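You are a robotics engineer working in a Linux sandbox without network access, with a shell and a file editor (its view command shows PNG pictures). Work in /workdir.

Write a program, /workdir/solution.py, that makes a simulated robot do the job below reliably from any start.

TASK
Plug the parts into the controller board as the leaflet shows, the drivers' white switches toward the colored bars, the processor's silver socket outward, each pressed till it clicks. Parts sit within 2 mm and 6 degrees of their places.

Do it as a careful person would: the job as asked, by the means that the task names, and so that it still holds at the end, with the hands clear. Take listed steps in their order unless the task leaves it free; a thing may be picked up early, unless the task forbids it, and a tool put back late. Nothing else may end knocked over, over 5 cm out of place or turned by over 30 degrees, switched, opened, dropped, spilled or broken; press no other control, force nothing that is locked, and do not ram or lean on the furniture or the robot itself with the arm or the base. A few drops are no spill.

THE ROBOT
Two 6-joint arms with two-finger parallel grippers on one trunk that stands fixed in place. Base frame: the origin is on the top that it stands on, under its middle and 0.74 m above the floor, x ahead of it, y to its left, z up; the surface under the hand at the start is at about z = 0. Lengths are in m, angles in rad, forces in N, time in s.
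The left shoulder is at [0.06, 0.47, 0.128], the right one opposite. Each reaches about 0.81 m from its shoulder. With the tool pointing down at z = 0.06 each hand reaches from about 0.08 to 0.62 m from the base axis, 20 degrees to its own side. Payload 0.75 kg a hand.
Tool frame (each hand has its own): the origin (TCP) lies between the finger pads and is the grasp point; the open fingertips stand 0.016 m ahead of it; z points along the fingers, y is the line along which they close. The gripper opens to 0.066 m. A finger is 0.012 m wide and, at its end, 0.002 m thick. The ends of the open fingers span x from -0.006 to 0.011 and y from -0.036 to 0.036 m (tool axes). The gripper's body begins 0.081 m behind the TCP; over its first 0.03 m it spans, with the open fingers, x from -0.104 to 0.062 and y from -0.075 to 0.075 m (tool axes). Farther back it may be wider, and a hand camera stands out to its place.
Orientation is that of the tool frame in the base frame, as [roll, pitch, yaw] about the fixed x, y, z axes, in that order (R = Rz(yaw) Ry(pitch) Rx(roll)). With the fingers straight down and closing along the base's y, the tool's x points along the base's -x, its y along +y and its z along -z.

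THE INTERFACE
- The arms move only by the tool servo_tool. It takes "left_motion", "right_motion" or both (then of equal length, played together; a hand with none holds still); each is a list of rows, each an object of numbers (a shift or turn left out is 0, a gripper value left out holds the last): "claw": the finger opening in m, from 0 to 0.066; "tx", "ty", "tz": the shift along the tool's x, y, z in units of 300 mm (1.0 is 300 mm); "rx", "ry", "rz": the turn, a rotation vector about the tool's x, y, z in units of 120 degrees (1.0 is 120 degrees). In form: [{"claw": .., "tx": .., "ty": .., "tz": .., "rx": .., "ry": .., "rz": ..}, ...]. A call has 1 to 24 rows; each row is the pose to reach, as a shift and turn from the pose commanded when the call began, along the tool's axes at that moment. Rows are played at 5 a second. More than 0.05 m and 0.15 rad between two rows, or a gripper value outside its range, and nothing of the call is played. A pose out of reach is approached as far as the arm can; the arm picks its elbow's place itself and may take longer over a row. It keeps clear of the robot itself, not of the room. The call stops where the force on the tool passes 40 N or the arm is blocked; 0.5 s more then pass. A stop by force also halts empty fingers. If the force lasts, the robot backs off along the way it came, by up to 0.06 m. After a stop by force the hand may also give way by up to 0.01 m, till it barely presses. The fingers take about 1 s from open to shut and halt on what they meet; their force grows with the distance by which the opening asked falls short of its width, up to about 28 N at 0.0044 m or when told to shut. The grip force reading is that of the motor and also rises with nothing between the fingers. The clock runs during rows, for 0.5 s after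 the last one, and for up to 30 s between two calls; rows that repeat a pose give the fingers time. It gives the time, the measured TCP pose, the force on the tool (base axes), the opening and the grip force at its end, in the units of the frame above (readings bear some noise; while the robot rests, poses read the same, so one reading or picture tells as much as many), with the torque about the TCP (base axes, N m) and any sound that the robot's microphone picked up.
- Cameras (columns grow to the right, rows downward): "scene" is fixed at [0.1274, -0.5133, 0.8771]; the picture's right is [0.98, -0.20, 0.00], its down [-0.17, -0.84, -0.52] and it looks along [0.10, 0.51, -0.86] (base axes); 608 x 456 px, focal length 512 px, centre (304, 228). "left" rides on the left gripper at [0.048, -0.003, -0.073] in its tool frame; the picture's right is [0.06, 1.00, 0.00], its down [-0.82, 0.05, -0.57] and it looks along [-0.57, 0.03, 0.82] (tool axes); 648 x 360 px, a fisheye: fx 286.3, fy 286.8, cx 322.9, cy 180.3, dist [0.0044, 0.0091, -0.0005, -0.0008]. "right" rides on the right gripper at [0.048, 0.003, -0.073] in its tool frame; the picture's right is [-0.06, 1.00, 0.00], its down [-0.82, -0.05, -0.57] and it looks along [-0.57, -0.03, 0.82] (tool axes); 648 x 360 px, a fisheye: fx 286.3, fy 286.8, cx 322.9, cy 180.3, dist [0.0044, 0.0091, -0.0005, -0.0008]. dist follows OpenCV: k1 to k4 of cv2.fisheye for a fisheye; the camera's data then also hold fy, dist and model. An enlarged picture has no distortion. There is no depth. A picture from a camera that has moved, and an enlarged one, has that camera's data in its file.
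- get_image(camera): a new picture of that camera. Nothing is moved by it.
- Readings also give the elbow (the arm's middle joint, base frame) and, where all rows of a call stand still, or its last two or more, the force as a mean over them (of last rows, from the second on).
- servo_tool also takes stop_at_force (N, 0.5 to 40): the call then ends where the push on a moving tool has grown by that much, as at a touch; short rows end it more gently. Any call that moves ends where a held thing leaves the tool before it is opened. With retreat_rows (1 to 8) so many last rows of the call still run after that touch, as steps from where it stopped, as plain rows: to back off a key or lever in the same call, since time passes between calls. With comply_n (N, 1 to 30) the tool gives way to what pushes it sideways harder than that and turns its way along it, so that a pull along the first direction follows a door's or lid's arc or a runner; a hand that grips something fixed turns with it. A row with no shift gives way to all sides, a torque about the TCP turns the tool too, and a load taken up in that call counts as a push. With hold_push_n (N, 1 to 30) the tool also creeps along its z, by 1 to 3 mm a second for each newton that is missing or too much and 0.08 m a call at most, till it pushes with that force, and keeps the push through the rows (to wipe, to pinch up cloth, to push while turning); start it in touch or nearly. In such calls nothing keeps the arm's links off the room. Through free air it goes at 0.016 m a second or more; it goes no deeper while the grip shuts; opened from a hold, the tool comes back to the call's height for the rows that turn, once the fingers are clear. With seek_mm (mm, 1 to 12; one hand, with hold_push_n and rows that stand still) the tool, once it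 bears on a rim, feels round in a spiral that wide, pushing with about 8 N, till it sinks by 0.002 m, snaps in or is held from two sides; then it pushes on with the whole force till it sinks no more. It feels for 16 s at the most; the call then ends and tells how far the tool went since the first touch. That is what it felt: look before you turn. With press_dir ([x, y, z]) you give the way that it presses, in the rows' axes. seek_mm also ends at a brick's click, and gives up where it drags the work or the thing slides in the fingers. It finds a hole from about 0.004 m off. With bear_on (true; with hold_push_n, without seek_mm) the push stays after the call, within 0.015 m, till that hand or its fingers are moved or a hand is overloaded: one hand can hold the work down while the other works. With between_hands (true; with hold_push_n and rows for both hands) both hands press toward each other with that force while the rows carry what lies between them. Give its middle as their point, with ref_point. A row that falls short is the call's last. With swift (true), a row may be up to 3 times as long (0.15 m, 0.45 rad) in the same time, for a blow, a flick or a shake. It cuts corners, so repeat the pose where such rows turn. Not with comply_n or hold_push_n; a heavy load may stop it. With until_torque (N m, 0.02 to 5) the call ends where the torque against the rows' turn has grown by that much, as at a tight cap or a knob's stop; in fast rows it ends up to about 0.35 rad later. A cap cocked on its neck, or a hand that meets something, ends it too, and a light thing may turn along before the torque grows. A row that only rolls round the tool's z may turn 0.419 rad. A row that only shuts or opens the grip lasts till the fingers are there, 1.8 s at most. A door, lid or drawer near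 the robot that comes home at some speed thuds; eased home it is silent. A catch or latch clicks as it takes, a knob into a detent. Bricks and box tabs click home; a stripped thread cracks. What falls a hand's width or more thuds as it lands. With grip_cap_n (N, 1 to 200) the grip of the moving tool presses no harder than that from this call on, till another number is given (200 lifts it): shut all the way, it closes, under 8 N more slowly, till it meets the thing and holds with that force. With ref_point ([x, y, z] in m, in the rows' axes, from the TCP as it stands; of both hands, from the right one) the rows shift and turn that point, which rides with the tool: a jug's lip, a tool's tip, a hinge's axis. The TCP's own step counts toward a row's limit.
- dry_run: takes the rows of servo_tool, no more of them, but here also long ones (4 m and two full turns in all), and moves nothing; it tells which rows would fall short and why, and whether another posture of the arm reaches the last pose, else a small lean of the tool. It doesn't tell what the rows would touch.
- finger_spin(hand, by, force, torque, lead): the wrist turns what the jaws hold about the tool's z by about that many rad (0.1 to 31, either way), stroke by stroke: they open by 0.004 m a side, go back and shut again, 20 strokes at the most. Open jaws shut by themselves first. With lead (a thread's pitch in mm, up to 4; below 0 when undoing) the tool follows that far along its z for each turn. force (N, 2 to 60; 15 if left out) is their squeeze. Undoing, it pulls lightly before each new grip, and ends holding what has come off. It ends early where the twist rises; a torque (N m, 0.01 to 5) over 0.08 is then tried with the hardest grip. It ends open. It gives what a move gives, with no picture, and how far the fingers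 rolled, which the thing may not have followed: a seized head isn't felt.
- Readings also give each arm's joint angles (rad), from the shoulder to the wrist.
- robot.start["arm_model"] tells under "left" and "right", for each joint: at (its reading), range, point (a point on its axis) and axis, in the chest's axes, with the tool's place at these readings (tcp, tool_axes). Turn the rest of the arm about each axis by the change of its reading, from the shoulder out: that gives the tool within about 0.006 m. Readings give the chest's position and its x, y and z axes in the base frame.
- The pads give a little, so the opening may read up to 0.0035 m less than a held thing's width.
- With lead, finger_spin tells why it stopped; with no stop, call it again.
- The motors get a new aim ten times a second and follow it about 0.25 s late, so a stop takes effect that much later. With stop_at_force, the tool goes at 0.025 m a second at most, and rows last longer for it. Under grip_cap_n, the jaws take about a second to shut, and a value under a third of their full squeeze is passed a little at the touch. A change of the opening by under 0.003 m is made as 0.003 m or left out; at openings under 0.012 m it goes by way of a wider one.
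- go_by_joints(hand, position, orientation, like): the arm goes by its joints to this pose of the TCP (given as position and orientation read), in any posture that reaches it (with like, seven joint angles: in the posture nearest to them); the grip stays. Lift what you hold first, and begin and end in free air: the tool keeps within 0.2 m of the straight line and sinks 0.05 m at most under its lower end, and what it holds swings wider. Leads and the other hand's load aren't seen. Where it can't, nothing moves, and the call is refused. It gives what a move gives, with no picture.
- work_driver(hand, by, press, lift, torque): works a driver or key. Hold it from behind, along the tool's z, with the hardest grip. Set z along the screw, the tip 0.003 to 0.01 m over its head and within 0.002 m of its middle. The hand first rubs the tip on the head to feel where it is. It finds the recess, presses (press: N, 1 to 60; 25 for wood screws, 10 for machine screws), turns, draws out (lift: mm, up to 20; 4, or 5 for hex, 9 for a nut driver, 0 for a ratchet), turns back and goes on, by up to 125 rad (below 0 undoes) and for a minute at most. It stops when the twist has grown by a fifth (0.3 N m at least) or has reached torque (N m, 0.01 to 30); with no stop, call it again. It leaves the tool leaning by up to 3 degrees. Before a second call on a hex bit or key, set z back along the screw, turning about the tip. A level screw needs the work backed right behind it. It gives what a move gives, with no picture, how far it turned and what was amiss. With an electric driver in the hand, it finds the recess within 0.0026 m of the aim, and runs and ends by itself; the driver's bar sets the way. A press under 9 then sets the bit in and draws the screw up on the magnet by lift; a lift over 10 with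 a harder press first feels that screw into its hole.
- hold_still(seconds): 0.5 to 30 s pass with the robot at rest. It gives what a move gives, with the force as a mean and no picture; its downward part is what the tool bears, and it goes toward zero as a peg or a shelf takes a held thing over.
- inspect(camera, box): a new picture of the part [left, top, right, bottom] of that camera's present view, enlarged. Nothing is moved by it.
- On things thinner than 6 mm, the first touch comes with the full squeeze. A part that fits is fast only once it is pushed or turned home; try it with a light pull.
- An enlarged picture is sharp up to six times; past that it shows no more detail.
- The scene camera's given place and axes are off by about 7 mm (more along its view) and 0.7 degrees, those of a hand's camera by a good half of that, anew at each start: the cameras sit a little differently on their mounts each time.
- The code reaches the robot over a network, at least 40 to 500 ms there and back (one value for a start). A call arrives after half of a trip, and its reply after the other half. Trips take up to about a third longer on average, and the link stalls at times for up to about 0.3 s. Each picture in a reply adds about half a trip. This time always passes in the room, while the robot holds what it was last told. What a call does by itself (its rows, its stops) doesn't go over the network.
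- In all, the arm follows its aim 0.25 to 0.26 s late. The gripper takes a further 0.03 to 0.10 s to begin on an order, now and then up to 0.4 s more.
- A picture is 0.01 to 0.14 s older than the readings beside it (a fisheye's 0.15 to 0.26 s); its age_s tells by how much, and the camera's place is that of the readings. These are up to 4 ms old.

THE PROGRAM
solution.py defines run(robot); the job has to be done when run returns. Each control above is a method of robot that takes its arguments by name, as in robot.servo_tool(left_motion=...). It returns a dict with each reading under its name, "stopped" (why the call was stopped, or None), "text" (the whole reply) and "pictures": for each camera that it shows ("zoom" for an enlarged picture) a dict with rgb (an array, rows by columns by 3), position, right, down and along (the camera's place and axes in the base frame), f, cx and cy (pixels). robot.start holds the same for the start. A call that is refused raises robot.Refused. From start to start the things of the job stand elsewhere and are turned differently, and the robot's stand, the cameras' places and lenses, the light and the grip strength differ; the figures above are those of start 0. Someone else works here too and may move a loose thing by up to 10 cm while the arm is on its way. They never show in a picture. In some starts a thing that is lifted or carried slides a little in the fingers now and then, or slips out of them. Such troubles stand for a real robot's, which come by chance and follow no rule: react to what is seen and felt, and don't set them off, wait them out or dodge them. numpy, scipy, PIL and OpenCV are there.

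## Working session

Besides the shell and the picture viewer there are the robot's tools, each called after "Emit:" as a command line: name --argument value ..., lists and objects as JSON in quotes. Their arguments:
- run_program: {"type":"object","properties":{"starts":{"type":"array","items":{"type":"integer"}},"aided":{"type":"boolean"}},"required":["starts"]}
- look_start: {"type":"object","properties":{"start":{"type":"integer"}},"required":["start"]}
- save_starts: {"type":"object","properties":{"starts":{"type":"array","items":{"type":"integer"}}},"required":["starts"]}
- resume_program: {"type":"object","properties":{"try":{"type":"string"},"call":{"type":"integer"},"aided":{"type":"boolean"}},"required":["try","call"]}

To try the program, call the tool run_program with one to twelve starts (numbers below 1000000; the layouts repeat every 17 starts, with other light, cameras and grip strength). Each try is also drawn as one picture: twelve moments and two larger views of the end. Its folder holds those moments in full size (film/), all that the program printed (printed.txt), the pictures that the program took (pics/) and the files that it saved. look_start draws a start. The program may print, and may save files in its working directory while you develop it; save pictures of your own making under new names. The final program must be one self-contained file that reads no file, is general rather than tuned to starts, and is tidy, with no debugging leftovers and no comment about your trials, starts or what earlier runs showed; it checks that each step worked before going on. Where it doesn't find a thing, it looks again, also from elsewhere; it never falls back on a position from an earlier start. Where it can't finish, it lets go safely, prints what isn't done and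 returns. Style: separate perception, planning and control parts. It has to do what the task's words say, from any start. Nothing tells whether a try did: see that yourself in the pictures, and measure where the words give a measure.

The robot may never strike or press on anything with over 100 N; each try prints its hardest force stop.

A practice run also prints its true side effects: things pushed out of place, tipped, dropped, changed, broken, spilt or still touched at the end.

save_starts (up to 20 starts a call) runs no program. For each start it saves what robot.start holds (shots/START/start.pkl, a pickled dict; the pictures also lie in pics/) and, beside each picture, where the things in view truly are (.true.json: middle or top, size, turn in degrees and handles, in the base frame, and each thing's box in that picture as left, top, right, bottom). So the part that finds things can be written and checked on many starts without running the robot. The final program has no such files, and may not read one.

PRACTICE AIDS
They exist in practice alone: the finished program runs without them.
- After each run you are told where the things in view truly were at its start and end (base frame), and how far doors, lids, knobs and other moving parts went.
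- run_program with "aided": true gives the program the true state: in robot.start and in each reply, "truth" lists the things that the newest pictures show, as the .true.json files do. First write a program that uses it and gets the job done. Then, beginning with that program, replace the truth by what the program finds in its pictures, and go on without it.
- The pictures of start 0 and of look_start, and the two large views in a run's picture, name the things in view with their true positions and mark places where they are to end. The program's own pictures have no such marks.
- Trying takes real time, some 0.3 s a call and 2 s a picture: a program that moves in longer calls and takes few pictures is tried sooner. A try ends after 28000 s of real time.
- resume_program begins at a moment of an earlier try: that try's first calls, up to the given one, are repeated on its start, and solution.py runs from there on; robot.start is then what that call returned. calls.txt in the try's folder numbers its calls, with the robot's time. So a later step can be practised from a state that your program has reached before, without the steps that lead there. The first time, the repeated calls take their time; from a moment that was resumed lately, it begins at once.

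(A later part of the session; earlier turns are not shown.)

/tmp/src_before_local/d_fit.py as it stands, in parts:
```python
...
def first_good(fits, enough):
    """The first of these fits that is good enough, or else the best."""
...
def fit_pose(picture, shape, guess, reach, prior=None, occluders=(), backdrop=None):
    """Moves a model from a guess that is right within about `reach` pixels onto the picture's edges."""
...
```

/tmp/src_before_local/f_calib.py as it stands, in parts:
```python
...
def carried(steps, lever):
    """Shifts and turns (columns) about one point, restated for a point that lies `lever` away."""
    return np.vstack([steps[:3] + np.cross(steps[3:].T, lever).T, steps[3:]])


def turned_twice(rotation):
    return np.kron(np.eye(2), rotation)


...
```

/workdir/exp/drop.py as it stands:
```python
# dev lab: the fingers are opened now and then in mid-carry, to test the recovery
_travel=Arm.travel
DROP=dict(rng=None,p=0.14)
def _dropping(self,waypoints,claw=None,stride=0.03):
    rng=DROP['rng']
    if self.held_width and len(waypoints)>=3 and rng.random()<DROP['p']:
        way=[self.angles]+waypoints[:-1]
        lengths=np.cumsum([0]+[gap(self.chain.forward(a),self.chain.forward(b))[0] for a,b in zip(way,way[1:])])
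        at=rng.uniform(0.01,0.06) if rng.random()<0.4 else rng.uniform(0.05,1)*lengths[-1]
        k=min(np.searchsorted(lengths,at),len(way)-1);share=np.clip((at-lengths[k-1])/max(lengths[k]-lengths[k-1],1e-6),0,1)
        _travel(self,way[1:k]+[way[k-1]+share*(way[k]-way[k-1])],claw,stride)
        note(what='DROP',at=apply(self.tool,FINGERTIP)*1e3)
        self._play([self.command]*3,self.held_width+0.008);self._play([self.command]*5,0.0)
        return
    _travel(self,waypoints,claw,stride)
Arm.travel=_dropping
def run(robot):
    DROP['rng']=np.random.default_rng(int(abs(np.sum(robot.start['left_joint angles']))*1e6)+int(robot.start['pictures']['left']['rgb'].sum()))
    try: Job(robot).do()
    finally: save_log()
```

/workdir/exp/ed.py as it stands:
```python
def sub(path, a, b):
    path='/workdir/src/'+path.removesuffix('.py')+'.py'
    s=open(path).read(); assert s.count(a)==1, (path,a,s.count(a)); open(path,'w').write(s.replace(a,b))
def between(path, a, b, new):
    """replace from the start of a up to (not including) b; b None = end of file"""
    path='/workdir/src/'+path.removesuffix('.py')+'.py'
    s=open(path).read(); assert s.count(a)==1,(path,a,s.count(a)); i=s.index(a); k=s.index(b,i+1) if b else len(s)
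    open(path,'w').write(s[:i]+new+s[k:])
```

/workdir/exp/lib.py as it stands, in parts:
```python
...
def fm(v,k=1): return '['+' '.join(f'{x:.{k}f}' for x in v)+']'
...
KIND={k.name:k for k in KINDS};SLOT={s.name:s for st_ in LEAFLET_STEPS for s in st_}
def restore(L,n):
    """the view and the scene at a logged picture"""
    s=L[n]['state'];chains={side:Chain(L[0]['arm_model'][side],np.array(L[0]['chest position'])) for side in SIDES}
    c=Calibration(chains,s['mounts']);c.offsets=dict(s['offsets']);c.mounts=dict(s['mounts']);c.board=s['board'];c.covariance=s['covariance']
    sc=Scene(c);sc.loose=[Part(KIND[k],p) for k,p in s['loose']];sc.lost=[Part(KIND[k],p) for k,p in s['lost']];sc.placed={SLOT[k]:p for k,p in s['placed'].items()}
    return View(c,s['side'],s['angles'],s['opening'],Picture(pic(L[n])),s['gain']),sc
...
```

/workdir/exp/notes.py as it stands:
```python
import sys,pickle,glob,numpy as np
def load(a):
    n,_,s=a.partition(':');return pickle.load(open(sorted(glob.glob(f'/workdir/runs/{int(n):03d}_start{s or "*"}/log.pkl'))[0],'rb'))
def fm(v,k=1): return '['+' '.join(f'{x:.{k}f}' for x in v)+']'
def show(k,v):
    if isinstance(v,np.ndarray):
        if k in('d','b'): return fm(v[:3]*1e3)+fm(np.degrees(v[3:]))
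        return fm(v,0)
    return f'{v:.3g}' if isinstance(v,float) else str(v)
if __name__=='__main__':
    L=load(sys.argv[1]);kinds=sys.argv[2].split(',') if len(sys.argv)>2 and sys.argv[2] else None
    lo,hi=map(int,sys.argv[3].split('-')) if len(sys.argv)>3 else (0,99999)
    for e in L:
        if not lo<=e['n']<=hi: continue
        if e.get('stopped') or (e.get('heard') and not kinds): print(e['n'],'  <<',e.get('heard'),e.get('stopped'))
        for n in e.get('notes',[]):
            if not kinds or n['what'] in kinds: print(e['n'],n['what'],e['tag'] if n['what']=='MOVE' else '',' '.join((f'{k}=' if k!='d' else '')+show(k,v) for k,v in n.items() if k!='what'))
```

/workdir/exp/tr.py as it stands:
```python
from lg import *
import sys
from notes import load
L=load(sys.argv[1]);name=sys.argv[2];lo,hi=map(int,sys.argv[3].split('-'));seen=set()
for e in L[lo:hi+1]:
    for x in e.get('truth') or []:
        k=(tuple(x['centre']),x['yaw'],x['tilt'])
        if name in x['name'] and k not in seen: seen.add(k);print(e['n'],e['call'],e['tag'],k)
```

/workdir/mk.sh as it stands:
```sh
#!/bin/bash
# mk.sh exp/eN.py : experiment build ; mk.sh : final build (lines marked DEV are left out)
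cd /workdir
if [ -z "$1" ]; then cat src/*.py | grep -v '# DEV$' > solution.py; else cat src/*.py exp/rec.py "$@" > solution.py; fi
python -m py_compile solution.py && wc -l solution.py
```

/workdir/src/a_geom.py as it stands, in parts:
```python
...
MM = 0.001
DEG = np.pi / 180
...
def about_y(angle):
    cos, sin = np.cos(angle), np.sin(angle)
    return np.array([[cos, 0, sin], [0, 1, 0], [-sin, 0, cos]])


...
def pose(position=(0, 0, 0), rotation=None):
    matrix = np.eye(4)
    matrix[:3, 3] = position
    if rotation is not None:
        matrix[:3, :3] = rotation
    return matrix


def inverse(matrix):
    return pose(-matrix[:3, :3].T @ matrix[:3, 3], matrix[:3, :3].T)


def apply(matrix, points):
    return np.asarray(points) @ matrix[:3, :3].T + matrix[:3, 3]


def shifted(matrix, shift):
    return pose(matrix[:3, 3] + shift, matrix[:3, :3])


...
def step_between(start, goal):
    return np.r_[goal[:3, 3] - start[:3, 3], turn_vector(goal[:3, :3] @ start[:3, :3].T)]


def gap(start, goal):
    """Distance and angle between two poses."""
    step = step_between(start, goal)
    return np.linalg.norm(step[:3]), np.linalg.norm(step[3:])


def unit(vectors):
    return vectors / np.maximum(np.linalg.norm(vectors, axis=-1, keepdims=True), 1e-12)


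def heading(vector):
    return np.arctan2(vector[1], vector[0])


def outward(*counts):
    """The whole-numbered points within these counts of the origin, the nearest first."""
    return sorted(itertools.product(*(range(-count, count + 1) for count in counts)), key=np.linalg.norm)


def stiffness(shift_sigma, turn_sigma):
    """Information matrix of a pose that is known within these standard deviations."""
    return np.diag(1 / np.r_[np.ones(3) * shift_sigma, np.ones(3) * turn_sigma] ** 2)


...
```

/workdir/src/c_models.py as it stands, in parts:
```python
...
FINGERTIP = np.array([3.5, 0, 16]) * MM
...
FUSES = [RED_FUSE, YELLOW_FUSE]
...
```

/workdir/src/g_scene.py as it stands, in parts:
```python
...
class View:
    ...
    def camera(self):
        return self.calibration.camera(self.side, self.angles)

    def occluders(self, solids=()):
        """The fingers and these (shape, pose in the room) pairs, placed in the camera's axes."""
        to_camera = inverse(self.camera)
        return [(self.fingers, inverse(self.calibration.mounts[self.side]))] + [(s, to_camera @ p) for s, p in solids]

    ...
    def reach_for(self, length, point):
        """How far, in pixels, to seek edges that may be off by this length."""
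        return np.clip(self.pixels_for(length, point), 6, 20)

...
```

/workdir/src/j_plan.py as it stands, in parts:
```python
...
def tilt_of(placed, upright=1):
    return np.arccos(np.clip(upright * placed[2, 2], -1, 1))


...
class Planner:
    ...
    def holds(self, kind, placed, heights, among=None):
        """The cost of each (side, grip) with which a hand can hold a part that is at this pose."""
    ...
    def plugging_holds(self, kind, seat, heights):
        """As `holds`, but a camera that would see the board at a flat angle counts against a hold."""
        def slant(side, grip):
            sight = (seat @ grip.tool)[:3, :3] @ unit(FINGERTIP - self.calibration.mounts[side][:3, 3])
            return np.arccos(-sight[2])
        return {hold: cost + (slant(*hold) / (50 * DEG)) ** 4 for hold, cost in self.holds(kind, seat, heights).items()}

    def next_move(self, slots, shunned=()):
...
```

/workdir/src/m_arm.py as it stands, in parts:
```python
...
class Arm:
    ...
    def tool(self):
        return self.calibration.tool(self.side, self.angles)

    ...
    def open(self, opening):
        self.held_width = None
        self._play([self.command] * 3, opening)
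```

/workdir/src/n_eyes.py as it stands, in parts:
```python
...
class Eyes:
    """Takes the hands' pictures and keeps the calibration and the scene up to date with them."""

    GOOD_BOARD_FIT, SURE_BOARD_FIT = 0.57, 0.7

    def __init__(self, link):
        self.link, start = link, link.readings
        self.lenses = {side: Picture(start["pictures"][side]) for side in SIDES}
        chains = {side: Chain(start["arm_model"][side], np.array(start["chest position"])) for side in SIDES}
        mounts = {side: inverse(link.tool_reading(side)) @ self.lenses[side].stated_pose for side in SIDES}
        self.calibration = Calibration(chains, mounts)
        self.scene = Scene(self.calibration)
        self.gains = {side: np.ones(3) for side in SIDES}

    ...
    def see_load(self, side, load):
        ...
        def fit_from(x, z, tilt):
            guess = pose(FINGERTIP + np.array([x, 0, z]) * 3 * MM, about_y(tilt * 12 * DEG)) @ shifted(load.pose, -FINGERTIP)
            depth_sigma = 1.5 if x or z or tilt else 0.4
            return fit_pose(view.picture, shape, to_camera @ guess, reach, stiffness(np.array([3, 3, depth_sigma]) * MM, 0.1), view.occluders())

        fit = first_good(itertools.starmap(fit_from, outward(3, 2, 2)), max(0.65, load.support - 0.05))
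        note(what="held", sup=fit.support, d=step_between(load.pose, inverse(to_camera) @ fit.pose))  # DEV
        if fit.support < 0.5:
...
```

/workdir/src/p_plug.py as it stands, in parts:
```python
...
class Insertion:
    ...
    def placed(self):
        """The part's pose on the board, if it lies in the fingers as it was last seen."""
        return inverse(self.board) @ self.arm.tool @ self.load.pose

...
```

```bash
cd /workdir/exp; python notes.py 030:442 MOVE,MISHAP,SEARCH,pick,atgrip,setdown 280-345 | cut -c1-170; python tr.py 030:442 "gold" 280-345 | head -20; grep -n "def carried" -A8 ../src/*.py
```

```text
288 MOVE J3 kind=gold driver side=right at=[115 126 11] w=18.1 tilt=10
293 pick  kind=gold driver sup=0.712 [-1.5 -0.7 1.4][0.2 -0.1 -2.3]
302 atgrip  [1.0 4.0 5.4][0.9 -0.2 -0.3] bias=[-0 2 2 1 -4 -2] w=29
302 MISHAP  text=the gold driver was not gripped
305 SEARCH  at=[114 126 11]
308 MOVE J5 kind=gold driver side=right at=[114 125 11] w=18.1 tilt=10
310 pick  kind=gold driver sup=0.802 [0.1 0.3 1.6][0.2 -0.1 0.2]
317 atgrip  [-0.6 -0.6 -0.2][-0.1 0.1 0.0] bias=[-2 -1 -4 0 1 1] w=16.9
332 MOVE J6 kind=gold driver side=left at=[421 335 11] w=18.1 tilt=0
335 pick  kind=gold driver sup=0.858 [0.8 0.9 -0.7][-0.1 -0.1 -0.1]
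342 atgrip  [0.2 -0.0 -0.6][-0.0 0.1 0.3] bias=[-2 -1 5 1 -1 -3] w=16.9
280 inspect J3 ((0.425, 0.333, 0.011), 132.0, 0)
280 inspect J3 ((0.118, 0.126, 0.011), -174.0, 0)
280 inspect J3 ((0.52, 0.06, 0.011), 157.0, 0)
317 servo_tool J6 ((0.118, 0.125, 0.011), -174.0, 0)
318 servo_tool J6 ((0.395, -0.146, 0.043), -90.0, 0)
319 servo_tool J6 ((0.394, -0.146, 0.043), -90.0, 0)
321 servo_tool J6 ((0.393, -0.145, 0.038), -90.0, 1)
322 servo_tool J6 ((0.393, -0.145, 0.039), -90.0, 1)
323 servo_tool J6 ((0.393, -0.145, 0.035), -90.0, 1)
325 servo_tool J6 ((0.393, -0.145, 0.032), -90.0, 1)
326 servo_tool J6 ((0.393, -0.145, 0.031), -90.0, 1)
327 servo_tool J6 ((0.393, -0.145, 0.029), -90.0, 1)
328 servo_tool J6 ((0.393, -0.145, 0.026), -90.0, 2)
330 servo_tool J6 ((0.393, -0.145, 0.026), -90.0, 1)
342 servo_tool table ((0.426, 0.333, 0.011), 132.0, 0)
343 servo_tool table ((0.123, 0.002, 0.026), 120.0, 0)
../src/f_calib.py:7:def carried(steps, lever):
../src/f_calib.py-8-    """Shifts and turns (columns) about one point, restated for a point that lies `lever` away."""
../src/f_calib.py-9-    return np.vstack([steps[:3] + np.cross(steps[3:].T, lever).T, steps[3:]])
../src/f_calib.py-10-
../src/f_calib.py-11-
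../src/f_calib.py-12-def turned_twice(rotation):
../src/f_calib.py-13-    return np.kron(np.eye(2), rotation)
../src/f_calib.py-14-
../src/f_calib.py-15-
```

```bash
cd /workdir/exp; cat > y3.py <<'E'
from lib import *
from notes import load
import sys
L=load(sys.argv[1]);lo,hi=map(int,sys.argv[2].split('-'));s=sys.argv[3]
for e in L[lo:hi+1]:
    if 'left_position' in e and e['call']!='inspect': print(e['n'],fm(np.array(e[s+'_position'])*1e3),fm(np.degrees(e[s+'_orientation'])),fm(e[s+'_force'],0),fm(e[s+'_torque'],2),round(e[s+'_width']*1e3,1),fm(e[s+'_joint angles'],2),e.get('heard') or '')
E
python y3.py 030:442 292-317 right
```

```text
292 [120.3 123.9 62.5] [178.9 10.1 -81.9] [1 3 3] [-0.10 0.02 -0.12] 29.0 [1.45 0.85 0.00 0.79 0.07 1.33 -0.28] 
294 [119.7 123.5 57.3] [179.0 10.0 -83.9] [3 18 -0] [-0.11 0.06 0.12] 29.0 [1.45 0.85 0.00 0.81 0.06 1.32 -0.24] 
295 [119.5 122.4 44.2] [179.0 9.7 -84.4] [-1 -6 0] [0.08 -0.09 0.11] 29.0 [1.45 0.86 0.00 0.84 0.05 1.28 -0.23] 
296 [119.3 123.4 39.1] [179.0 9.9 -84.4] [-0 2 3] [-0.11 -0.03 -0.09] 29.0 [1.45 0.86 0.00 0.85 0.06 1.26 -0.23] 
297 [119.4 121.6 31.5] [179.0 9.8 -84.0] [1 5 3] [-0.09 -0.03 -0.09] 29.0 [1.45 0.86 0.00 0.88 0.06 1.24 -0.24] 
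298 [118.4 123.0 35.3] [178.7 10.0 -84.1] [-2 -9 -0] [-0.12 -0.06 -0.08] 29.0 [1.45 0.86 0.00 0.86 0.06 1.25 -0.24] 
299 [118.4 122.1 30.6] [178.7 9.9 -84.1] [0 7 2] [-0.07 0.03 -0.08] 29.0 [1.45 0.86 0.00 0.88 0.06 1.24 -0.24] 
300 [119.5 122.7 36.3] [178.9 10.0 -84.0] [-1 -1 -4] [0.06 0.06 -0.07] 29.0 [1.45 0.86 0.00 0.86 0.06 1.25 -0.24] 
301 [119.2 120.5 31.4] [178.7 9.4 -84.0] [-1 -14 0] [0.10 -0.09 0.07] 29.0 [1.45 0.86 0.00 0.87 0.06 1.25 -0.24] 
302 [120.2 126.7 39.4] [179.1 10.9 -84.4] [3 15 -2] [-0.13 0.06 0.08] 29.0 [1.45 0.86 0.00 0.85 0.06 1.25 -0.23] 
303 [119.8 124.9 33.0] [179.0 10.0 -84.5] [-0 3 3] [-0.11 0.05 -0.01] 29.0 [1.45 0.87 0.00 0.85 0.06 1.25 -0.23] 
304 [119.8 124.5 32.6] [178.9 10.0 -84.5] [-0 3 1] [-0.06 -0.06 0.03] 36.9 [1.45 0.87 0.00 0.85 0.06 1.25 -0.23] 
305 [120.2 124.2 58.5] [178.9 9.9 -84.5] [0 -2 -4] [0.07 0.03 0.10] 36.9 [1.45 0.85 0.00 0.80 0.06 1.32 -0.23] 
306 [121.9 95.4 89.2] [167.3 -4.6 160.7] [3 15 0] [-0.09 0.03 0.07] 65.8 [1.45 0.64 0.00 1.10 0.03 1.17 1.79] 
307 [121.7 84.2 94.1] [170.3 -11.0 130.7] [2 14 1] [-0.13 0.02 0.08] 65.8 [1.45 0.58 0.00 1.20 0.03 1.11 2.32] 
309 [118.4 114.0 60.2] [-178.9 -9.9 96.6] [-0 -4 1] [0.08 -0.11 0.10] 29.0 [1.45 0.80 0.00 0.90 0.06 1.28 2.89] 
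311 [120.4 116.6 56.9] [-179.0 -10.4 96.1] [-1 -6 1] [-0.07 -0.02 0.04] 29.0 [1.45 0.81 0.00 0.90 0.06 1.26 2.90] 
312 [120.0 114.3 42.2] [-178.9 -10.1 95.7] [2 4 3] [-0.13 -0.03 0.11] 29.0 [1.45 0.81 0.00 0.94 0.06 1.23 2.90] 
313 [119.7 116.1 38.6] [-178.8 -10.5 95.7] [-1 -10 1] [-0.07 -0.03 -0.07] 29.0 [1.45 0.82 0.00 0.94 0.07 1.21 2.90] 
314 [119.4 114.6 31.2] [-178.8 -9.5 95.8] [-2 -16 -1] [0.09 -0.06 -0.07] 29.0 [1.45 0.83 0.00 0.93 0.06 1.22 2.90] 
315 [119.3 114.8 33.2] [-178.7 -9.5 96.2] [-0 4 -3] [0.11 0.06 -0.06] 29.0 [1.45 0.83 0.00 0.93 0.06 1.23 2.89] 
316 [119.4 115.1 32.3] [-178.8 -9.9 96.2] [1 15 -1] [-0.06 -0.09 0.03] 29.0 [1.45 0.83 0.00 0.94 0.06 1.21 2.89] 
317 [119.3 115.0 32.7] [-178.7 -9.9 95.8] [1 13 1] [-0.05 -0.08 0.12] 16.9 [1.45 0.83 0.00 0.94 0.07 1.21 2.90] 
```

```bash
cd /workdir/exp; cat > y4.py <<'E'
from lib import *
import glob,pickle,sys,collections
C=collections.Counter();E=[]
for run in sys.argv[1].split(','):
  for f in sorted(glob.glob(f'/workdir/runs/{run}_start*/log.pkl')):
    L=pickle.load(open(f,'rb'));p=0;c=[]
    for e in L:
        for n in e.get('notes',[]):
            if n['what']=='pick': p=e['n']
            if n['what']=='atgrip': C[e['n']-p-4]+=1;E.append(np.linalg.norm(n['d'][:3])*1e3);c.append(e['n']-p-4)
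    print(f.split('/')[3],''.join(map(str,c)))
print(sorted(C.items()),np.percentile(E,[50,90,99]))
E
python y4.py 028,030
```

```text
028_start10 1311212111133123
028_start311 1112122216532131214
028_start401 11112211543113131
028_start408 31123511132333311412
028_start409 1112124214131131113
028_start411 11411333131142
028_start416 3112214111112112133
028_start417 131331121231313211
028_start430 1111311324421111421
028_start432 1111131111311231111
030_start311 2311222112323311213
030_start401 4312642222233111
030_start411 11332133322123314
030_start417 442121431511232262413
030_start440 142113123122111111
030_start441 111412123225211111
030_start442 3112123134533142311132
030_start443 221114313131312233113
030_start444 12231121311211123
030_start445 11212341112122131
030_start446 2111121132123231431
030_start447 3111436111614112111
[(1, 198), (2, 85), (3, 83), (4, 27), (5, 6), (6, 5)] [0.881  1.8184 3.2562]
```

```bash
cd /workdir/exp; cat > y5.py <<'E'
from lib import *
import glob,pickle,sys
def variant(view,c,side,kind,lp,sup,mode):
    tc=inverse(c.mounts[side]);placed=c.tool(side,view.angles)@lp;reach=view.reach_for(1.5*MM,placed[:3,3]);occ=view.occluders()
    def fit_from(x,z,tilt):
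        guess=pose(FINGERTIP+np.array([x,0,z])*3*MM,about_y(tilt*12*DEG))@shifted(lp,-FINGERTIP)
        prior=stiffness(np.array([3,3,1.5 if x or z or tilt else 0.4])*MM,0.1)
        if mode.get('pinch'):
            s,a=mode['pinch']
            A=carried(turned_twice(tc[:3,:3].T),FINGERTIP-guess[:3,3])
            prior=prior+A.T@stiffness(np.array([np.inf,s*MM,np.inf]),np.array([a,np.inf,a]))@A
        return fit_pose(view.picture,kind.shape,tc@guess,reach,prior,occ)
    first=fit_from(0,0,0);d,a=gap(first.pose,tc@lp)
    if mode.get('keep') and first.support>mode['keep'] and d<0.7*MM and a<1.5*DEG: return first
    return first_good(itertools.chain([first],itertools.starmap(fit_from,outward(3,2,2)[1:])),max(0.65,sup-0.05))
MODES={'old':{},'keep':dict(keep=0.67),'p1':dict(keep=0.67,pinch=(1,0.03)),'p2':dict(keep=0.67,pinch=(0.5,0.012)),'p3':dict(keep=0.67,pinch=(0.3,0.006))}
out=[]
for f in sorted(glob.glob(f'/workdir/runs/{sys.argv[1]}_start*/log.pkl')):
    L=pickle.load(open(f,'rb'));touched=False
    for e in L:
        for n in e.get('notes',[]):
            if n['what']=='MOVE': touched=False
            if n['what'] in('dab','push'): touched=True
            if n['what']=='held' and 'load' in e:
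                name,lp,gt,gw,sup=e['load'];kind=KIND[name];view,sc=restore(L,e['n']);c=sc.calibration;side=e['state']['side']
                mid=apply(c.tool(side,view.angles)@lp,kind.shape.middle);tr=None
                for k in range(e['n'],0,-1):
                    cand=[x for x in L[k].get('truth') or [] if name.split()[0] in x['name'] and name.split()[-1] in x['name']]
                    cand=[x for x in cand if np.linalg.norm(np.array(x['centre'])-mid)<0.02]
                    if cand or e['n']-k>2: break
                if not cand: continue
                tr=cand[0];r=dict(f=f.split('/')[3],n=e['n'],kind=name,touched=touched,true=(tr['tilt'],tr['yaw']))
                for m,mode in MODES.items():
                    fit=variant(view,c,side,kind,lp,sup,mode);est=view.camera@fit.pose
                    r[m]=(tilt_of(est)/DEG,heading(est[:,0])/DEG,fit.support,step_between(lp,c.mounts[side]@fit.pose))
                out.append(r)
pickle.dump(out,open(f'../tmp/y5_{sys.argv[1]}.pkl','wb'))
E
(time python y5.py 030) 2>&1 | tail -3 & python y5.py 028; wait
cat > y6.py <<'E'
import pickle,numpy as np
R=sum([pickle.load(open(f'../tmp/y5_{r}.pkl','rb')) for r in('028','030')],[])
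for kind in sorted({r['kind'] for r in R}):
    S=[r for r in R if r['kind']==kind];print(kind,len(S))
    for m in [k for k in S[0] if k not in('f','n','kind','touched','true')]:
        t=np.array([abs(r[m][0]-r['true'][0]) for r in S]);y=np.array([abs((r[m][1]-r['true'][1]+45)%90-45) for r in S if r['true'][0]<30])
        print(f'   {m:5s} tilt mean {t.mean():.2f} >2.5: {(t>2.5).sum()} >5: {(t>5).sum()}  yaw mean {y.mean():.2f} >2: {(y>2).sum()} sup {np.mean([r[m][2] for r in S]):.3f}')
E
python y6.py
```

```text
real	3m38.294s
user	3m34.499s
sys	0m0.358s
blue driver 141
   old   tilt mean 0.52 >2.5: 2 >5: 1  yaw mean 0.43 >2: 2 sup 0.787
   keep  tilt mean 0.52 >2.5: 2 >5: 1  yaw mean 0.43 >2: 2 sup 0.787
   p1    tilt mean 0.43 >2.5: 1 >5: 1  yaw mean 0.46 >2: 2 sup 0.787
   p2    tilt mean 0.52 >2.5: 1 >5: 1  yaw mean 0.43 >2: 2 sup 0.786
   p3    tilt mean 0.62 >2.5: 2 >5: 2  yaw mean 0.40 >2: 0 sup 0.786
gold driver 171
   old   tilt mean 0.36 >2.5: 0 >5: 0  yaw mean 0.38 >2: 0 sup 0.807
   keep  tilt mean 0.36 >2.5: 0 >5: 0  yaw mean 0.38 >2: 0 sup 0.807
   p1    tilt mean 0.37 >2.5: 0 >5: 0  yaw mean 0.38 >2: 0 sup 0.806
   p2    tilt mean 0.38 >2.5: 1 >5: 0  yaw mean 0.38 >2: 0 sup 0.806
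   p3    tilt mean 0.38 >2.5: 1 >5: 0  yaw mean 0.38 >2: 0 sup 0.807
processor 69
   old   tilt mean 0.59 >2.5: 0 >5: 0  yaw mean 0.41 >2: 0 sup 0.794
   keep  tilt mean 0.59 >2.5: 0 >5: 0  yaw mean 0.41 >2: 0 sup 0.794
   p1    tilt mean 0.58 >2.5: 0 >5: 0  yaw mean 0.41 >2: 0 sup 0.794
   p2    tilt mean 0.58 >2.5: 0 >5: 0  yaw mean 0.41 >2: 0 sup 0.794
   p3    tilt mean 0.57 >2.5: 0 >5: 0  yaw mean 0.41 >2: 0 sup 0.792
red fuse 57
   old   tilt mean 1.09 >2.5: 2 >5: 1  yaw mean 0.36 >2: 0 sup 0.819
   keep  tilt mean 0.62 >2.5: 1 >5: 0  yaw mean 0.36 >2: 0 sup 0.817
   p1    tilt mean 0.60 >2.5: 1 >5: 0  yaw mean 0.35 >2: 0 sup 0.817
   p2    tilt mean 0.60 >2.5: 1 >5: 0  yaw mean 0.36 >2: 0 sup 0.813
   p3    tilt mean 0.62 >2.5: 1 >5: 0  yaw mean 0.35 >2: 0 sup 0.809
relay 44
   old   tilt mean 1.03 >2.5: 0 >5: 0  yaw mean 0.38 >2: 0 sup 0.696
   keep  tilt mean 1.03 >2.5: 0 >5: 0  yaw mean 0.38 >2: 0 sup 0.696
   p1    tilt mean 1.04 >2.5: 0 >5: 0  yaw mean 0.37 >2: 0 sup 0.695
   p2    tilt mean 1.02 >2.5: 0 >5: 0  yaw mean 0.35 >2: 0 sup 0.695
   p3    tilt mean 1.03 >2.5: 0 >5: 0  yaw mean 0.34 >2: 0 sup 0.693
terminal block 272
   old   tilt mean 0.67 >2.5: 13 >5: 1  yaw mean 0.43 >2: 0 sup 0.779
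   keep  tilt mean 0.66 >2.5: 13 >5: 0  yaw mean 0.43 >2: 0 sup 0.779
   p1    tilt mean 0.59 >2.5: 7 >5: 0  yaw mean 0.42 >2: 0 sup 0.780
   p2    tilt mean 0.59 >2.5: 11 >5: 0  yaw mean 0.42 >2: 0 sup 0.779
   p3    tilt mean 0.61 >2.5: 12 >5: 1  yaw mean 0.42 >2: 0 sup 0.777
yellow fuse 72
   old   tilt mean 2.48 >2.5: 20 >5: 13  yaw mean 0.52 >2: 0 sup 0.799
   keep  tilt mean 2.06 >2.5: 17 >5: 10  yaw mean 0.52 >2: 0 sup 0.795
   p1    tilt mean 2.30 >2.5: 18 >5: 11  yaw mean 0.51 >2: 0 sup 0.793
   p2    tilt mean 2.27 >2.5: 18 >5: 10  yaw mean 0.52 >2: 0 sup 0.795
   p3    tilt mean 2.50 >2.5: 19 >5: 12  yaw mean 0.60 >2: 1 sup 0.790
```

```bash
cd /workdir/exp; cat > /tmp/x.py <<'E'
from ed import *
sub('n_eyes','''            depth_sigma = 1.5 if x or z or tilt else 0.4
            return fit_pose(view.picture, shape, to_camera @ guess, reach, stiffness(np.array([3, 3, depth_sigma]) * MM, 0.1), view.occluders())

        fit = first_good(itertools.starmap(fit_from, outward(3, 2, 2)), max(0.65, load.support - 0.05))
''','''            at_tips = carried(turned_twice(to_camera[:3, :3].T), FINGERTIP - guess[:3, 3])
            prior = stiffness(np.array([3, 3, 1.5 if x or z or tilt else 0.4]) * MM, 0.1) + at_tips.T @ self.PINCH @ at_tips
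            return fit_pose(view.picture, shape, to_camera @ guess, reach, prior, view.occluders())

        fits = itertools.starmap(fit_from, outward(3, 2, 2))
        fit = next(fits)
        distance, angle = gap(fit.pose, to_camera @ load.pose)
        unmoved = distance < 0.7 * MM and angle < 1.5 * DEG
        fit = first_good(itertools.chain([fit], fits), 0.65 if unmoved else max(0.65, load.support - 0.05))
''')
sub('n_eyes','''    GOOD_BOARD_FIT, SURE_BOARD_FIT = 0.57, 0.7
''','''    GOOD_BOARD_FIT, SURE_BOARD_FIT = 0.57, 0.7
    PINCH = stiffness(np.array([np.inf, MM, np.inf]), np.array([0.03, np.inf, 0.03]))      # the fingers centre and square what they hold
''')
sub('j_plan','''        """As `holds`, but a camera that would see the board at a flat angle counts against a hold."""
        def slant(side, grip):
            sight = (seat @ grip.tool)[:3, :3] @ unit(FINGERTIP - self.calibration.mounts[side][:3, 3])
            return np.arccos(-sight[2])
        return {hold: cost + (slant(*hold) / (50 * DEG)) ** 4 for hold, cost in self.holds(kind, seat, heights).items()}
''','''        """As `holds`, but it counts against a hold if the camera would see the board at a flat angle, or a fuse end-on."""
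        def view_cost(side, grip):
            sight = (seat @ grip.tool)[:3, :3] @ unit(FINGERTIP - self.calibration.mounts[side][:3, 3])
            slant = np.arccos(-sight[2])
            return (slant / (50 * DEG)) ** 4 + 1.5 * (kind in FUSES and slant < 19 * DEG)
        return {hold: cost + view_cost(*hold) for hold, cost in self.holds(kind, seat, heights).items()}
''')
E
PYTHONPATH=.:$PYTHONPATH python /tmp/x.py; cd ..; cat src/g_scene.py
```

```text
# ======================================================================================
# Perception: the board and the parts
# ======================================================================================

TABLE_COLOUR = np.array(COLOURS["table"], float)
CIRCUIT_BOARD = Shape([box("pcb", 0, 0, (PCB_TOP - 1.6, PCB_TOP + 2), 273, 163)], spacing=20)
BOARD_OUTLINE = Shape([box("plate", 0, 0, (0, PLATE_TOP), 300, 190)] + CIRCUIT_BOARD.boxes, spacing=20)


@dataclass(eq=False)
class Part:
    kind: Kind
    pose: np.ndarray
    support: float = 1.0      # how well its last picture bore it out

    @property
    def middle(self):
        return apply(self.pose, self.kind.shape.middle)

    @property
    def solid(self):
        return self.kind.shape, self.pose


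class View:
    """A hand camera's picture, with what it takes to place it in the room."""

    def __init__(self, calibration, side, angles, opening, picture, gain):
        self.calibration, self.side, self.angles, self.picture, self.gain = calibration, side, angles, picture, gain
        self.fingers = fingers(opening, 0.075)

    @property
    def camera(self):
        return self.calibration.camera(self.side, self.angles)

    def occluders(self, solids=()):
        """The fingers and these (shape, pose in the room) pairs, placed in the camera's axes."""
        to_camera = inverse(self.camera)
        return [(self.fingers, inverse(self.calibration.mounts[self.side]))] + [(s, to_camera @ p) for s, p in solids]

    def plan(self, middle, half_size, cell, solids=()):
        return PlanView(self.picture, self.camera, self.gain, middle, half_size, cell, self.occluders(solids))

    def aim_point(self, level):
        """Where the middle of the picture meets a level plane."""
        camera = self.camera
        ray = camera[:3, :3] @ unit(self.picture.rays([self.picture.width / 2, self.picture.height / 2]))
        return camera[:3, 3] + ray * (level - camera[2, 3]) / min(ray[2], -0.5)

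    def in_line(self, part, point):
        """The part's pose, slid level so that its middle shows where a point does."""
        sight = point - self.camera[:3, 3]
        return shifted(part.pose, point + sight * (part.middle[2] - point[2]) / sight[2] - part.middle)

    def pixels_for(self, length, point):
        return length * self.picture.focal[0] / np.linalg.norm(point - self.camera[:3, 3])

    def reach_for(self, length, point):
        """How far, in pixels, to seek edges that may be off by this length."""
        return np.clip(self.pixels_for(length, point), 6, 20)

    def shows_clearly(self, part, solids=()):
        corners = apply(inverse(self.camera) @ shifted(part.pose, PLATE_TOP * MM * Z), part.kind.shape.corners)
        inside = self.picture.shows(self.picture.project(corners), 6) & (corners[:, 2] > 0.02)
        return inside.all() and hidden_by(self.occluders(solids), corners) @ part.kind.shape.bulk < 0.2


def search_board(view, around, slide, yaws, solids=()):
    """Looks for the board within `slide` of a point."""
    plan = view.plan(around * (1, 1, 0) + PCB_TOP * MM * Z, slide + 0.19, 0.004, solids)
    matches = sorted((plan.match(PLAIN_BOARD, pose(around * (1, 1, 0), about_z(yaw)), slide) for yaw in yaws),
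                     key=lambda match: -match[0])
    fit = best_of(*(fit_board(view, guess, 0.016, solids) for _, guess in matches[:4]))
    for reach in (0.012, 0.006):
        fit = best_of(fit, fit_board(view, view.camera @ fit.pose, reach, solids))
    return fit


def fit_board(view, guess, reach, solids=()):
    spread = view.calibration.spread(view.side, view.angles, guess[:3, 3], on_board=True)
    pixels = np.clip(view.pixels_for(reach, view.aim_point(PCB_TOP * MM)), 6, 24)
    return fit_pose(view.picture, BOARD, inverse(view.camera) @ guess, pixels, np.linalg.inv(4 * spread),
                    view.occluders(solids))


def is_level_with(a, b):
    return abs(a[2, 3] - b[2, 3]) < 0.5 * MM and gap_in_tilt(a, b) < 2 * DEG


def fit_resting(view, kind, guess, solids, loose=False):
    """Fits a part that lies within a few millimetres of a guess, whose height and tilt are sure unless they are loose."""
    axes = turned_twice(view.camera[:3, :3].T)
    height, tilt = (0.004, 0.25) if loose else (0.002, 0.015)
    prior = axes @ stiffness([0.01, 0.01, height], [tilt, tilt, 0.3]) @ axes.T
    backdrop = TABLE_COLOUR if is_level_with(guess, kind.laid_flat(guess)) else None
    return fit_pose(view.picture, kind.shape, inverse(view.camera) @ guess, view.reach_for(3 * MM, guess[:3, 3]),
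                    prior, view.occluders(solids), backdrop)


def patches(plan, marked):
    """The marked patches that are of a part's size: the middle of each, and the share of bare table around it."""
    square = np.ones((3, 3), np.uint8)
    marked = cv2.morphologyEx(cv2.morphologyEx(np.uint8(marked), cv2.MORPH_CLOSE, square), cv2.MORPH_OPEN, square)
    _, labels, stats, _ = cv2.connectedComponentsWithStats(marked)
    areas = stats[:, cv2.CC_STAT_AREA] * (plan.cell / MM) ** 2
    for label in np.flatnonzero((areas > 50) & (areas < 4500)):
        patch = np.uint8(labels == label)
        ring = (cv2.dilate(patch, square, iterations=int(0.014 / plan.cell)) > patch) & plan.valid
        if label and ring.any():
            yield plan.grid[patch > 0].mean(axis=0), np.mean(plan.table_cost[ring] < 0.5)


def traced(view, part, solids):
    """A grid over the part's place in the picture: its colours, the model's box there (-1: none), and if in sight."""
    shape, placed = part.kind.shape, inverse(view.camera) @ part.pose
    corners = view.picture.project(apply(placed, shape.corners))
    rim = view.pixels_for(0.004, part.middle)
    pixels = np.stack(np.meshgrid(*np.linspace(corners.min(axis=0) - rim, corners.max(axis=0) + rim, 40).T), axis=-1)
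    rays = view.picture.rays(pixels).reshape(-1, 3)
    reach, which, _ = shape.cast(inverse(placed)[:3, 3], rays @ placed[:3, :3], prints=True)
    hidden = hidden_by(view.occluders(solids), rays * np.minimum(reach, 1)[:, None]).reshape(40, 40)
    return view.picture.sample(pixels) * view.gain, which.reshape(40, 40), view.picture.shows(pixels) & ~hidden


def has_its_colour(view, part, solids):
    """Whether the picture has the part's telling colour where the part should show it, and not around it."""
    rgb, which, visible = traced(view, part, solids)
    telling = (part.kind.shape.names[which] == part.kind.colour) & visible
    around = (cv2.dilate(np.uint8(which >= 0), np.ones((5, 5), np.uint8)) == 0) & visible
    own = colour_cost(rgb, part.kind.colour)
    if part.kind is not RELAY and np.sum((colour_cost(rgb, "table") - own)[around] > 0.45) > 0.15 * around.sum():
        return False
    return telling.sum() < 10 or all(own[telling].mean() <= colour_cost(rgb[telling], name).mean() + 0.05
                                     for name in ("table", "green", "blue", "gold", "red"))


def is_gone(view, part, solids):
    """Whether the picture shows bare table over much of the part's place."""
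    rgb, which, visible = traced(view, part, solids)
    inside = (which >= 0) & visible
    return np.sum(colour_cost(rgb[inside], "table") < 0.4) > 0.5 * np.sum(which >= 0)


def covers(view, solid, spot):
    """Whether a thing's outline in the picture holds a point."""
    shape, placed = solid
    eye = apply(inverse(placed), view.camera[:3, 3])
    return shape.bars(eye, apply(inverse(placed), [spot]) - eye)[0]


def colour_matches(view, plan, spot, kind, rests, level=0.0):
    """The ways in which a part, lying at a level, may explain the colours at a spot: each with the area explained."""
    for rest in rests:
        half_turn = kind.symmetric and abs(rest[2, 2]) > 0.99
        for yaw in np.arange(0, 180 if half_turn else 360, 15) * DEG:
            placed = pose(level * Z, about_z(yaw)) @ rest
            placed = shifted(placed, (spot - apply(placed, kind.shape.middle)) * (1, 1, 0))
            area, placed = plan.match(kind.shape, placed, 0.02)
            if area > 40 * MM ** 2 and covers(view, (kind.shape, placed), spot):
                yield area, Part(kind, placed)


def likeliest(matches, count):
    """The parts of the best matches, leaving out near twins."""
    matches, parts = sorted(matches, key=lambda match: -match[0]), []
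    for area, part in matches:
        is_new = all(part.kind is not other.kind or gap(part.pose, other.pose)[1] > 20 * DEG for other in parts)
        if is_new and len(parts) < count and area > 0.55 * matches[0][0]:
            parts.append(part)
    return parts


def best_part(parts):
    return max(filter(None, parts), key=lambda part: part.support, default=None)


class Finder:
    """Brings a scene's loose parts up to date with one picture. The kinds that are sought may lie any way up, and on the board."""

    def __init__(self, scene, view, sought=()):
        self.scene, self.view, self.sought = scene, view, sought

    def update(self):
        scene, doubtful = self.scene, []
        for part in list(scene.loose):
            others = scene.solids(without=part)
            clear = self.view.shows_clearly(part, others)
            again = self.confirm(part) if clear else None
            if again and again.support < 0.75:
                again = self._second_opinion(again, part)
            if again:
                part.pose, part.support = again.pose, again.support
            elif is_gone(self.view, part, others) or clear and part.support == 0:
                scene.loose.remove(part)
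                scene.lost.append(part)
            elif clear:
                doubtful.append(part)
        scene.loose = [part for part in scene.loose if part not in doubtful]
        self.find_on_table()
        for kind in self.sought:
            self.find_on_board(kind)
        scene.loose += [Part(part.kind, part.pose, 0.0) for part in doubtful if self._is_new(part)]

    def _second_opinion(self, fitted, known):
        """A fit from a known part's last pose may be a fin's width or half a turn off. This weighs it against fresh ones."""
        plan = self.view.plan(fitted.middle, 0.08, 0.0016, self.scene.solids(without=known, board=CIRCUIT_BOARD))
        matches = colour_matches(self.view, plan, fitted.middle, known.kind, [known.kind.laid_flat(fitted.pose)])
        rival = best_part(self.confirm(guess, known) for guess in likeliest(matches, 4))
        return rival if rival and rival.support > fitted.support + 0.04 else fitted

    def confirm(self, guess, known=None):
        """The part as it lies near a guess, flat on the table or propped on the board, if the picture bears it out."""
        view, kind, solids = self.view, guess.kind, self.scene.solids(without=known or guess)
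        rough = fit_resting(view, kind, guess.pose, solids)
        if rough.support < 0.4:
            return None
        flat, inward = kind.laid_flat(guess.pose), unit((self.scene.board[:3, 3] - guess.middle) * (1, 1, 0))
        starts = [] if is_level_with(flat, guess.pose) else [guess.pose]
        for start in (settled(kind.shape, shifted(flat, inward * shift * MM), self.scene.floor) for shift in (-3, 0, 3)):
            if not any(is_level_with(start, other) for other in starts):
                starts.append(view.in_line(Part(kind, start), Part(kind, view.camera @ rough.pose).middle))
        fits = [fit_resting(view, kind, start, solids) for start in starts]
        part = best_part(Part(kind, levelled(view.camera @ fit.pose, start), fit.support) for fit, start in zip(fits, starts))
        return part if part.support > 0.5 and has_its_colour(view, part, solids) else None

    def find_on_table(self):
        view, tried = self.view, []
        plan = view.plan(view.aim_point(0.008), min(0.3, 1.3 * view.camera[2, 3]), 0.002, self.scene.solids(board=CIRCUIT_BOARD))
        marks = [(plan.table_cost > 0.55) & plan.valid] + [plan.merit(kind.colour) > 0.35 for kind in KINDS]
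        for spot, bare in (patch for marked in marks for patch in patches(plan, marked)):
            known = self.scene.solids(board=CIRCUIT_BOARD)
            is_new = all(np.linalg.norm(spot - other) > 0.008 for other in tried)
            if is_new and bare > 0.25 and not any(covers(view, solid, spot) for solid in known):
                tried.append(spot)
                self._identify(spot, view.plan(spot, 0.08, 0.0016, known))

    def _identify(self, spot, plan):
        kinds = [kind for kind in KINDS if np.sum(plan.merit(kind.colour) > 0.3) * plan.cell ** 2 > 30 * MM ** 2]
        matches = [match for kind in kinds for match in
                   colour_matches(self.view, plan, spot, kind, kind.rests if kind in self.sought else [kind.usual_rest])]
        self._accept(best_part(map(self.confirm, likeliest(matches, 12 if self.sought else 6))), 0.55)

    def find_on_board(self, kind):
        view, scene = self.view, self.scene
        plan = view.plan(view.aim_point(0.018), 0.8 * view.camera[2, 3], 0.0012, [part.solid for part in scene.loose])
        plan.discount([(BOARD, scene.board)] + scene.placed_solids())
        for spot, _ in [*patches(plan, plan.merit(kind.colour) > 0.4), *patches(plan, plan.merit("black") > 0.1)]:
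            if covers(view, (BOARD_OUTLINE, scene.board), spot) and not any(covers(view, part.solid, spot) for part in scene.loose):
                guesses = likeliest(colour_matches(view, plan, spot, kind, kind.rests, PCB_TOP * MM), 16)
                parts = filter(None, map(self._tumbled, guesses))
                self._accept(best_part(part for part in parts if plan.mean_merit(*part.solid) > 0.11), 0.6)

    def _tumbled(self, guess):
        """The part as it has come to rest among the sockets near a guess, if the picture bears it out."""
        view, kind, solids = self.view, guess.kind, self.scene.solids()
        starts = [guess.pose, view.in_line(Part(kind, settled(kind.shape, guess.pose, self.scene.floor)), guess.middle)]
        fit = best_of(*(fit_resting(view, kind, start, solids, loose=True) for start in starts))
        part = Part(kind, view.camera @ fit.pose, fit.support)
        return part if part.support > 0.5 and has_its_colour(view, part, solids) else None

    def _is_new(self, part):
        return all(np.linalg.norm(part.middle - other.middle) > 0.014 for other in self.scene.loose)

    def _accept(self, part, least_support):
        if part and part.support > least_support and self._is_new(part) and self.view.shows_clearly(part, self.scene.solids()):
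            self.scene.loose.append(part)


class Ground:
    """What the pictures have shown of the table top: where it is bare, and where something else is."""

    MIDDLE, HALF_SIZE, CELL = np.array([0.36, 0, 0]), 0.722, 0.004

    def __init__(self):
        self.bare = self.seen = False
        self.edges = -0.53, 0.53      # the table's range of y, beyond which there may be walls

    def add(self, view, solids):
        plan = view.plan(self.MIDDLE, self.HALF_SIZE, self.CELL, solids)
        steep = np.linalg.norm((plan.grid - plan.eye)[..., :2], axis=-1) < 1.6 * plan.eye[2]
        self.grid = plan.grid
        self.bare = self.bare | (plan.valid & steep & (plan.table_cost < 0.4))
        self.seen = self.seen | (plan.valid & steep)
        across = self.grid[self.bare.sum(axis=1) > 25, 0, 1]
        self.edges = across.min(initial=self.edges[0]), across.max(initial=self.edges[1])

    def is_off(self, board):
        return np.any(np.abs(apply(inverse(board), self.grid))[..., :2] > (0.155, 0.1), axis=-1)


class Scene:
    """What is known of the board, the parts on it and the parts around it."""

    def __init__(self, calibration):
        self.calibration, self.ground = calibration, Ground()
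        self.loose = []
        self.lost = []        # the parts that have vanished, as they were last seen
        self.placed = {}      # the slots that hold a part, with the pose of each on the board
        self.clicked = set()

    @property
    def board(self):
        return self.calibration.board

    def placed_solids(self, without=None):
        return [(slot.kind.shape, self.board @ seat) for slot, seat in self.placed.items() if slot is not without]

    def solids(self, without=None, board=PLAIN_BOARD):
        return [(board, self.board)] + self.placed_solids() + [part.solid for part in self.loose if part is not without]

    def floor(self, points):
        """The height of what bears each of these points: the table, the board's plate, its circuit board or a plugged part."""
        above, reach = points.mean(axis=0) + 20 * Z, np.inf
        rays = points * (1, 1, 0) - above
        for shape, placed in [(PLAIN_BOARD, self.board)] + self.placed_solids():
            reach = np.minimum(reach, shape.cast(apply(inverse(placed), above), rays @ placed[:3, :3])[0])
        heights = above[2] * (1 - np.minimum(reach, 1))
        return np.where(points[:, 2] < (PCB_TOP - 1.6) * MM, np.minimum(heights, PLATE_TOP * MM), heights)

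    def take_in(self, view, sought=()):
        """Brings the loose parts and the ground up to date with a picture."""
        Finder(self, view, sought).update()
        self.ground.add(view, self.solids(board=BOARD_OUTLINE))
```

```bash
cd /workdir; ./mk.sh exp/drop.py
```

```text
2485 solution.py
```

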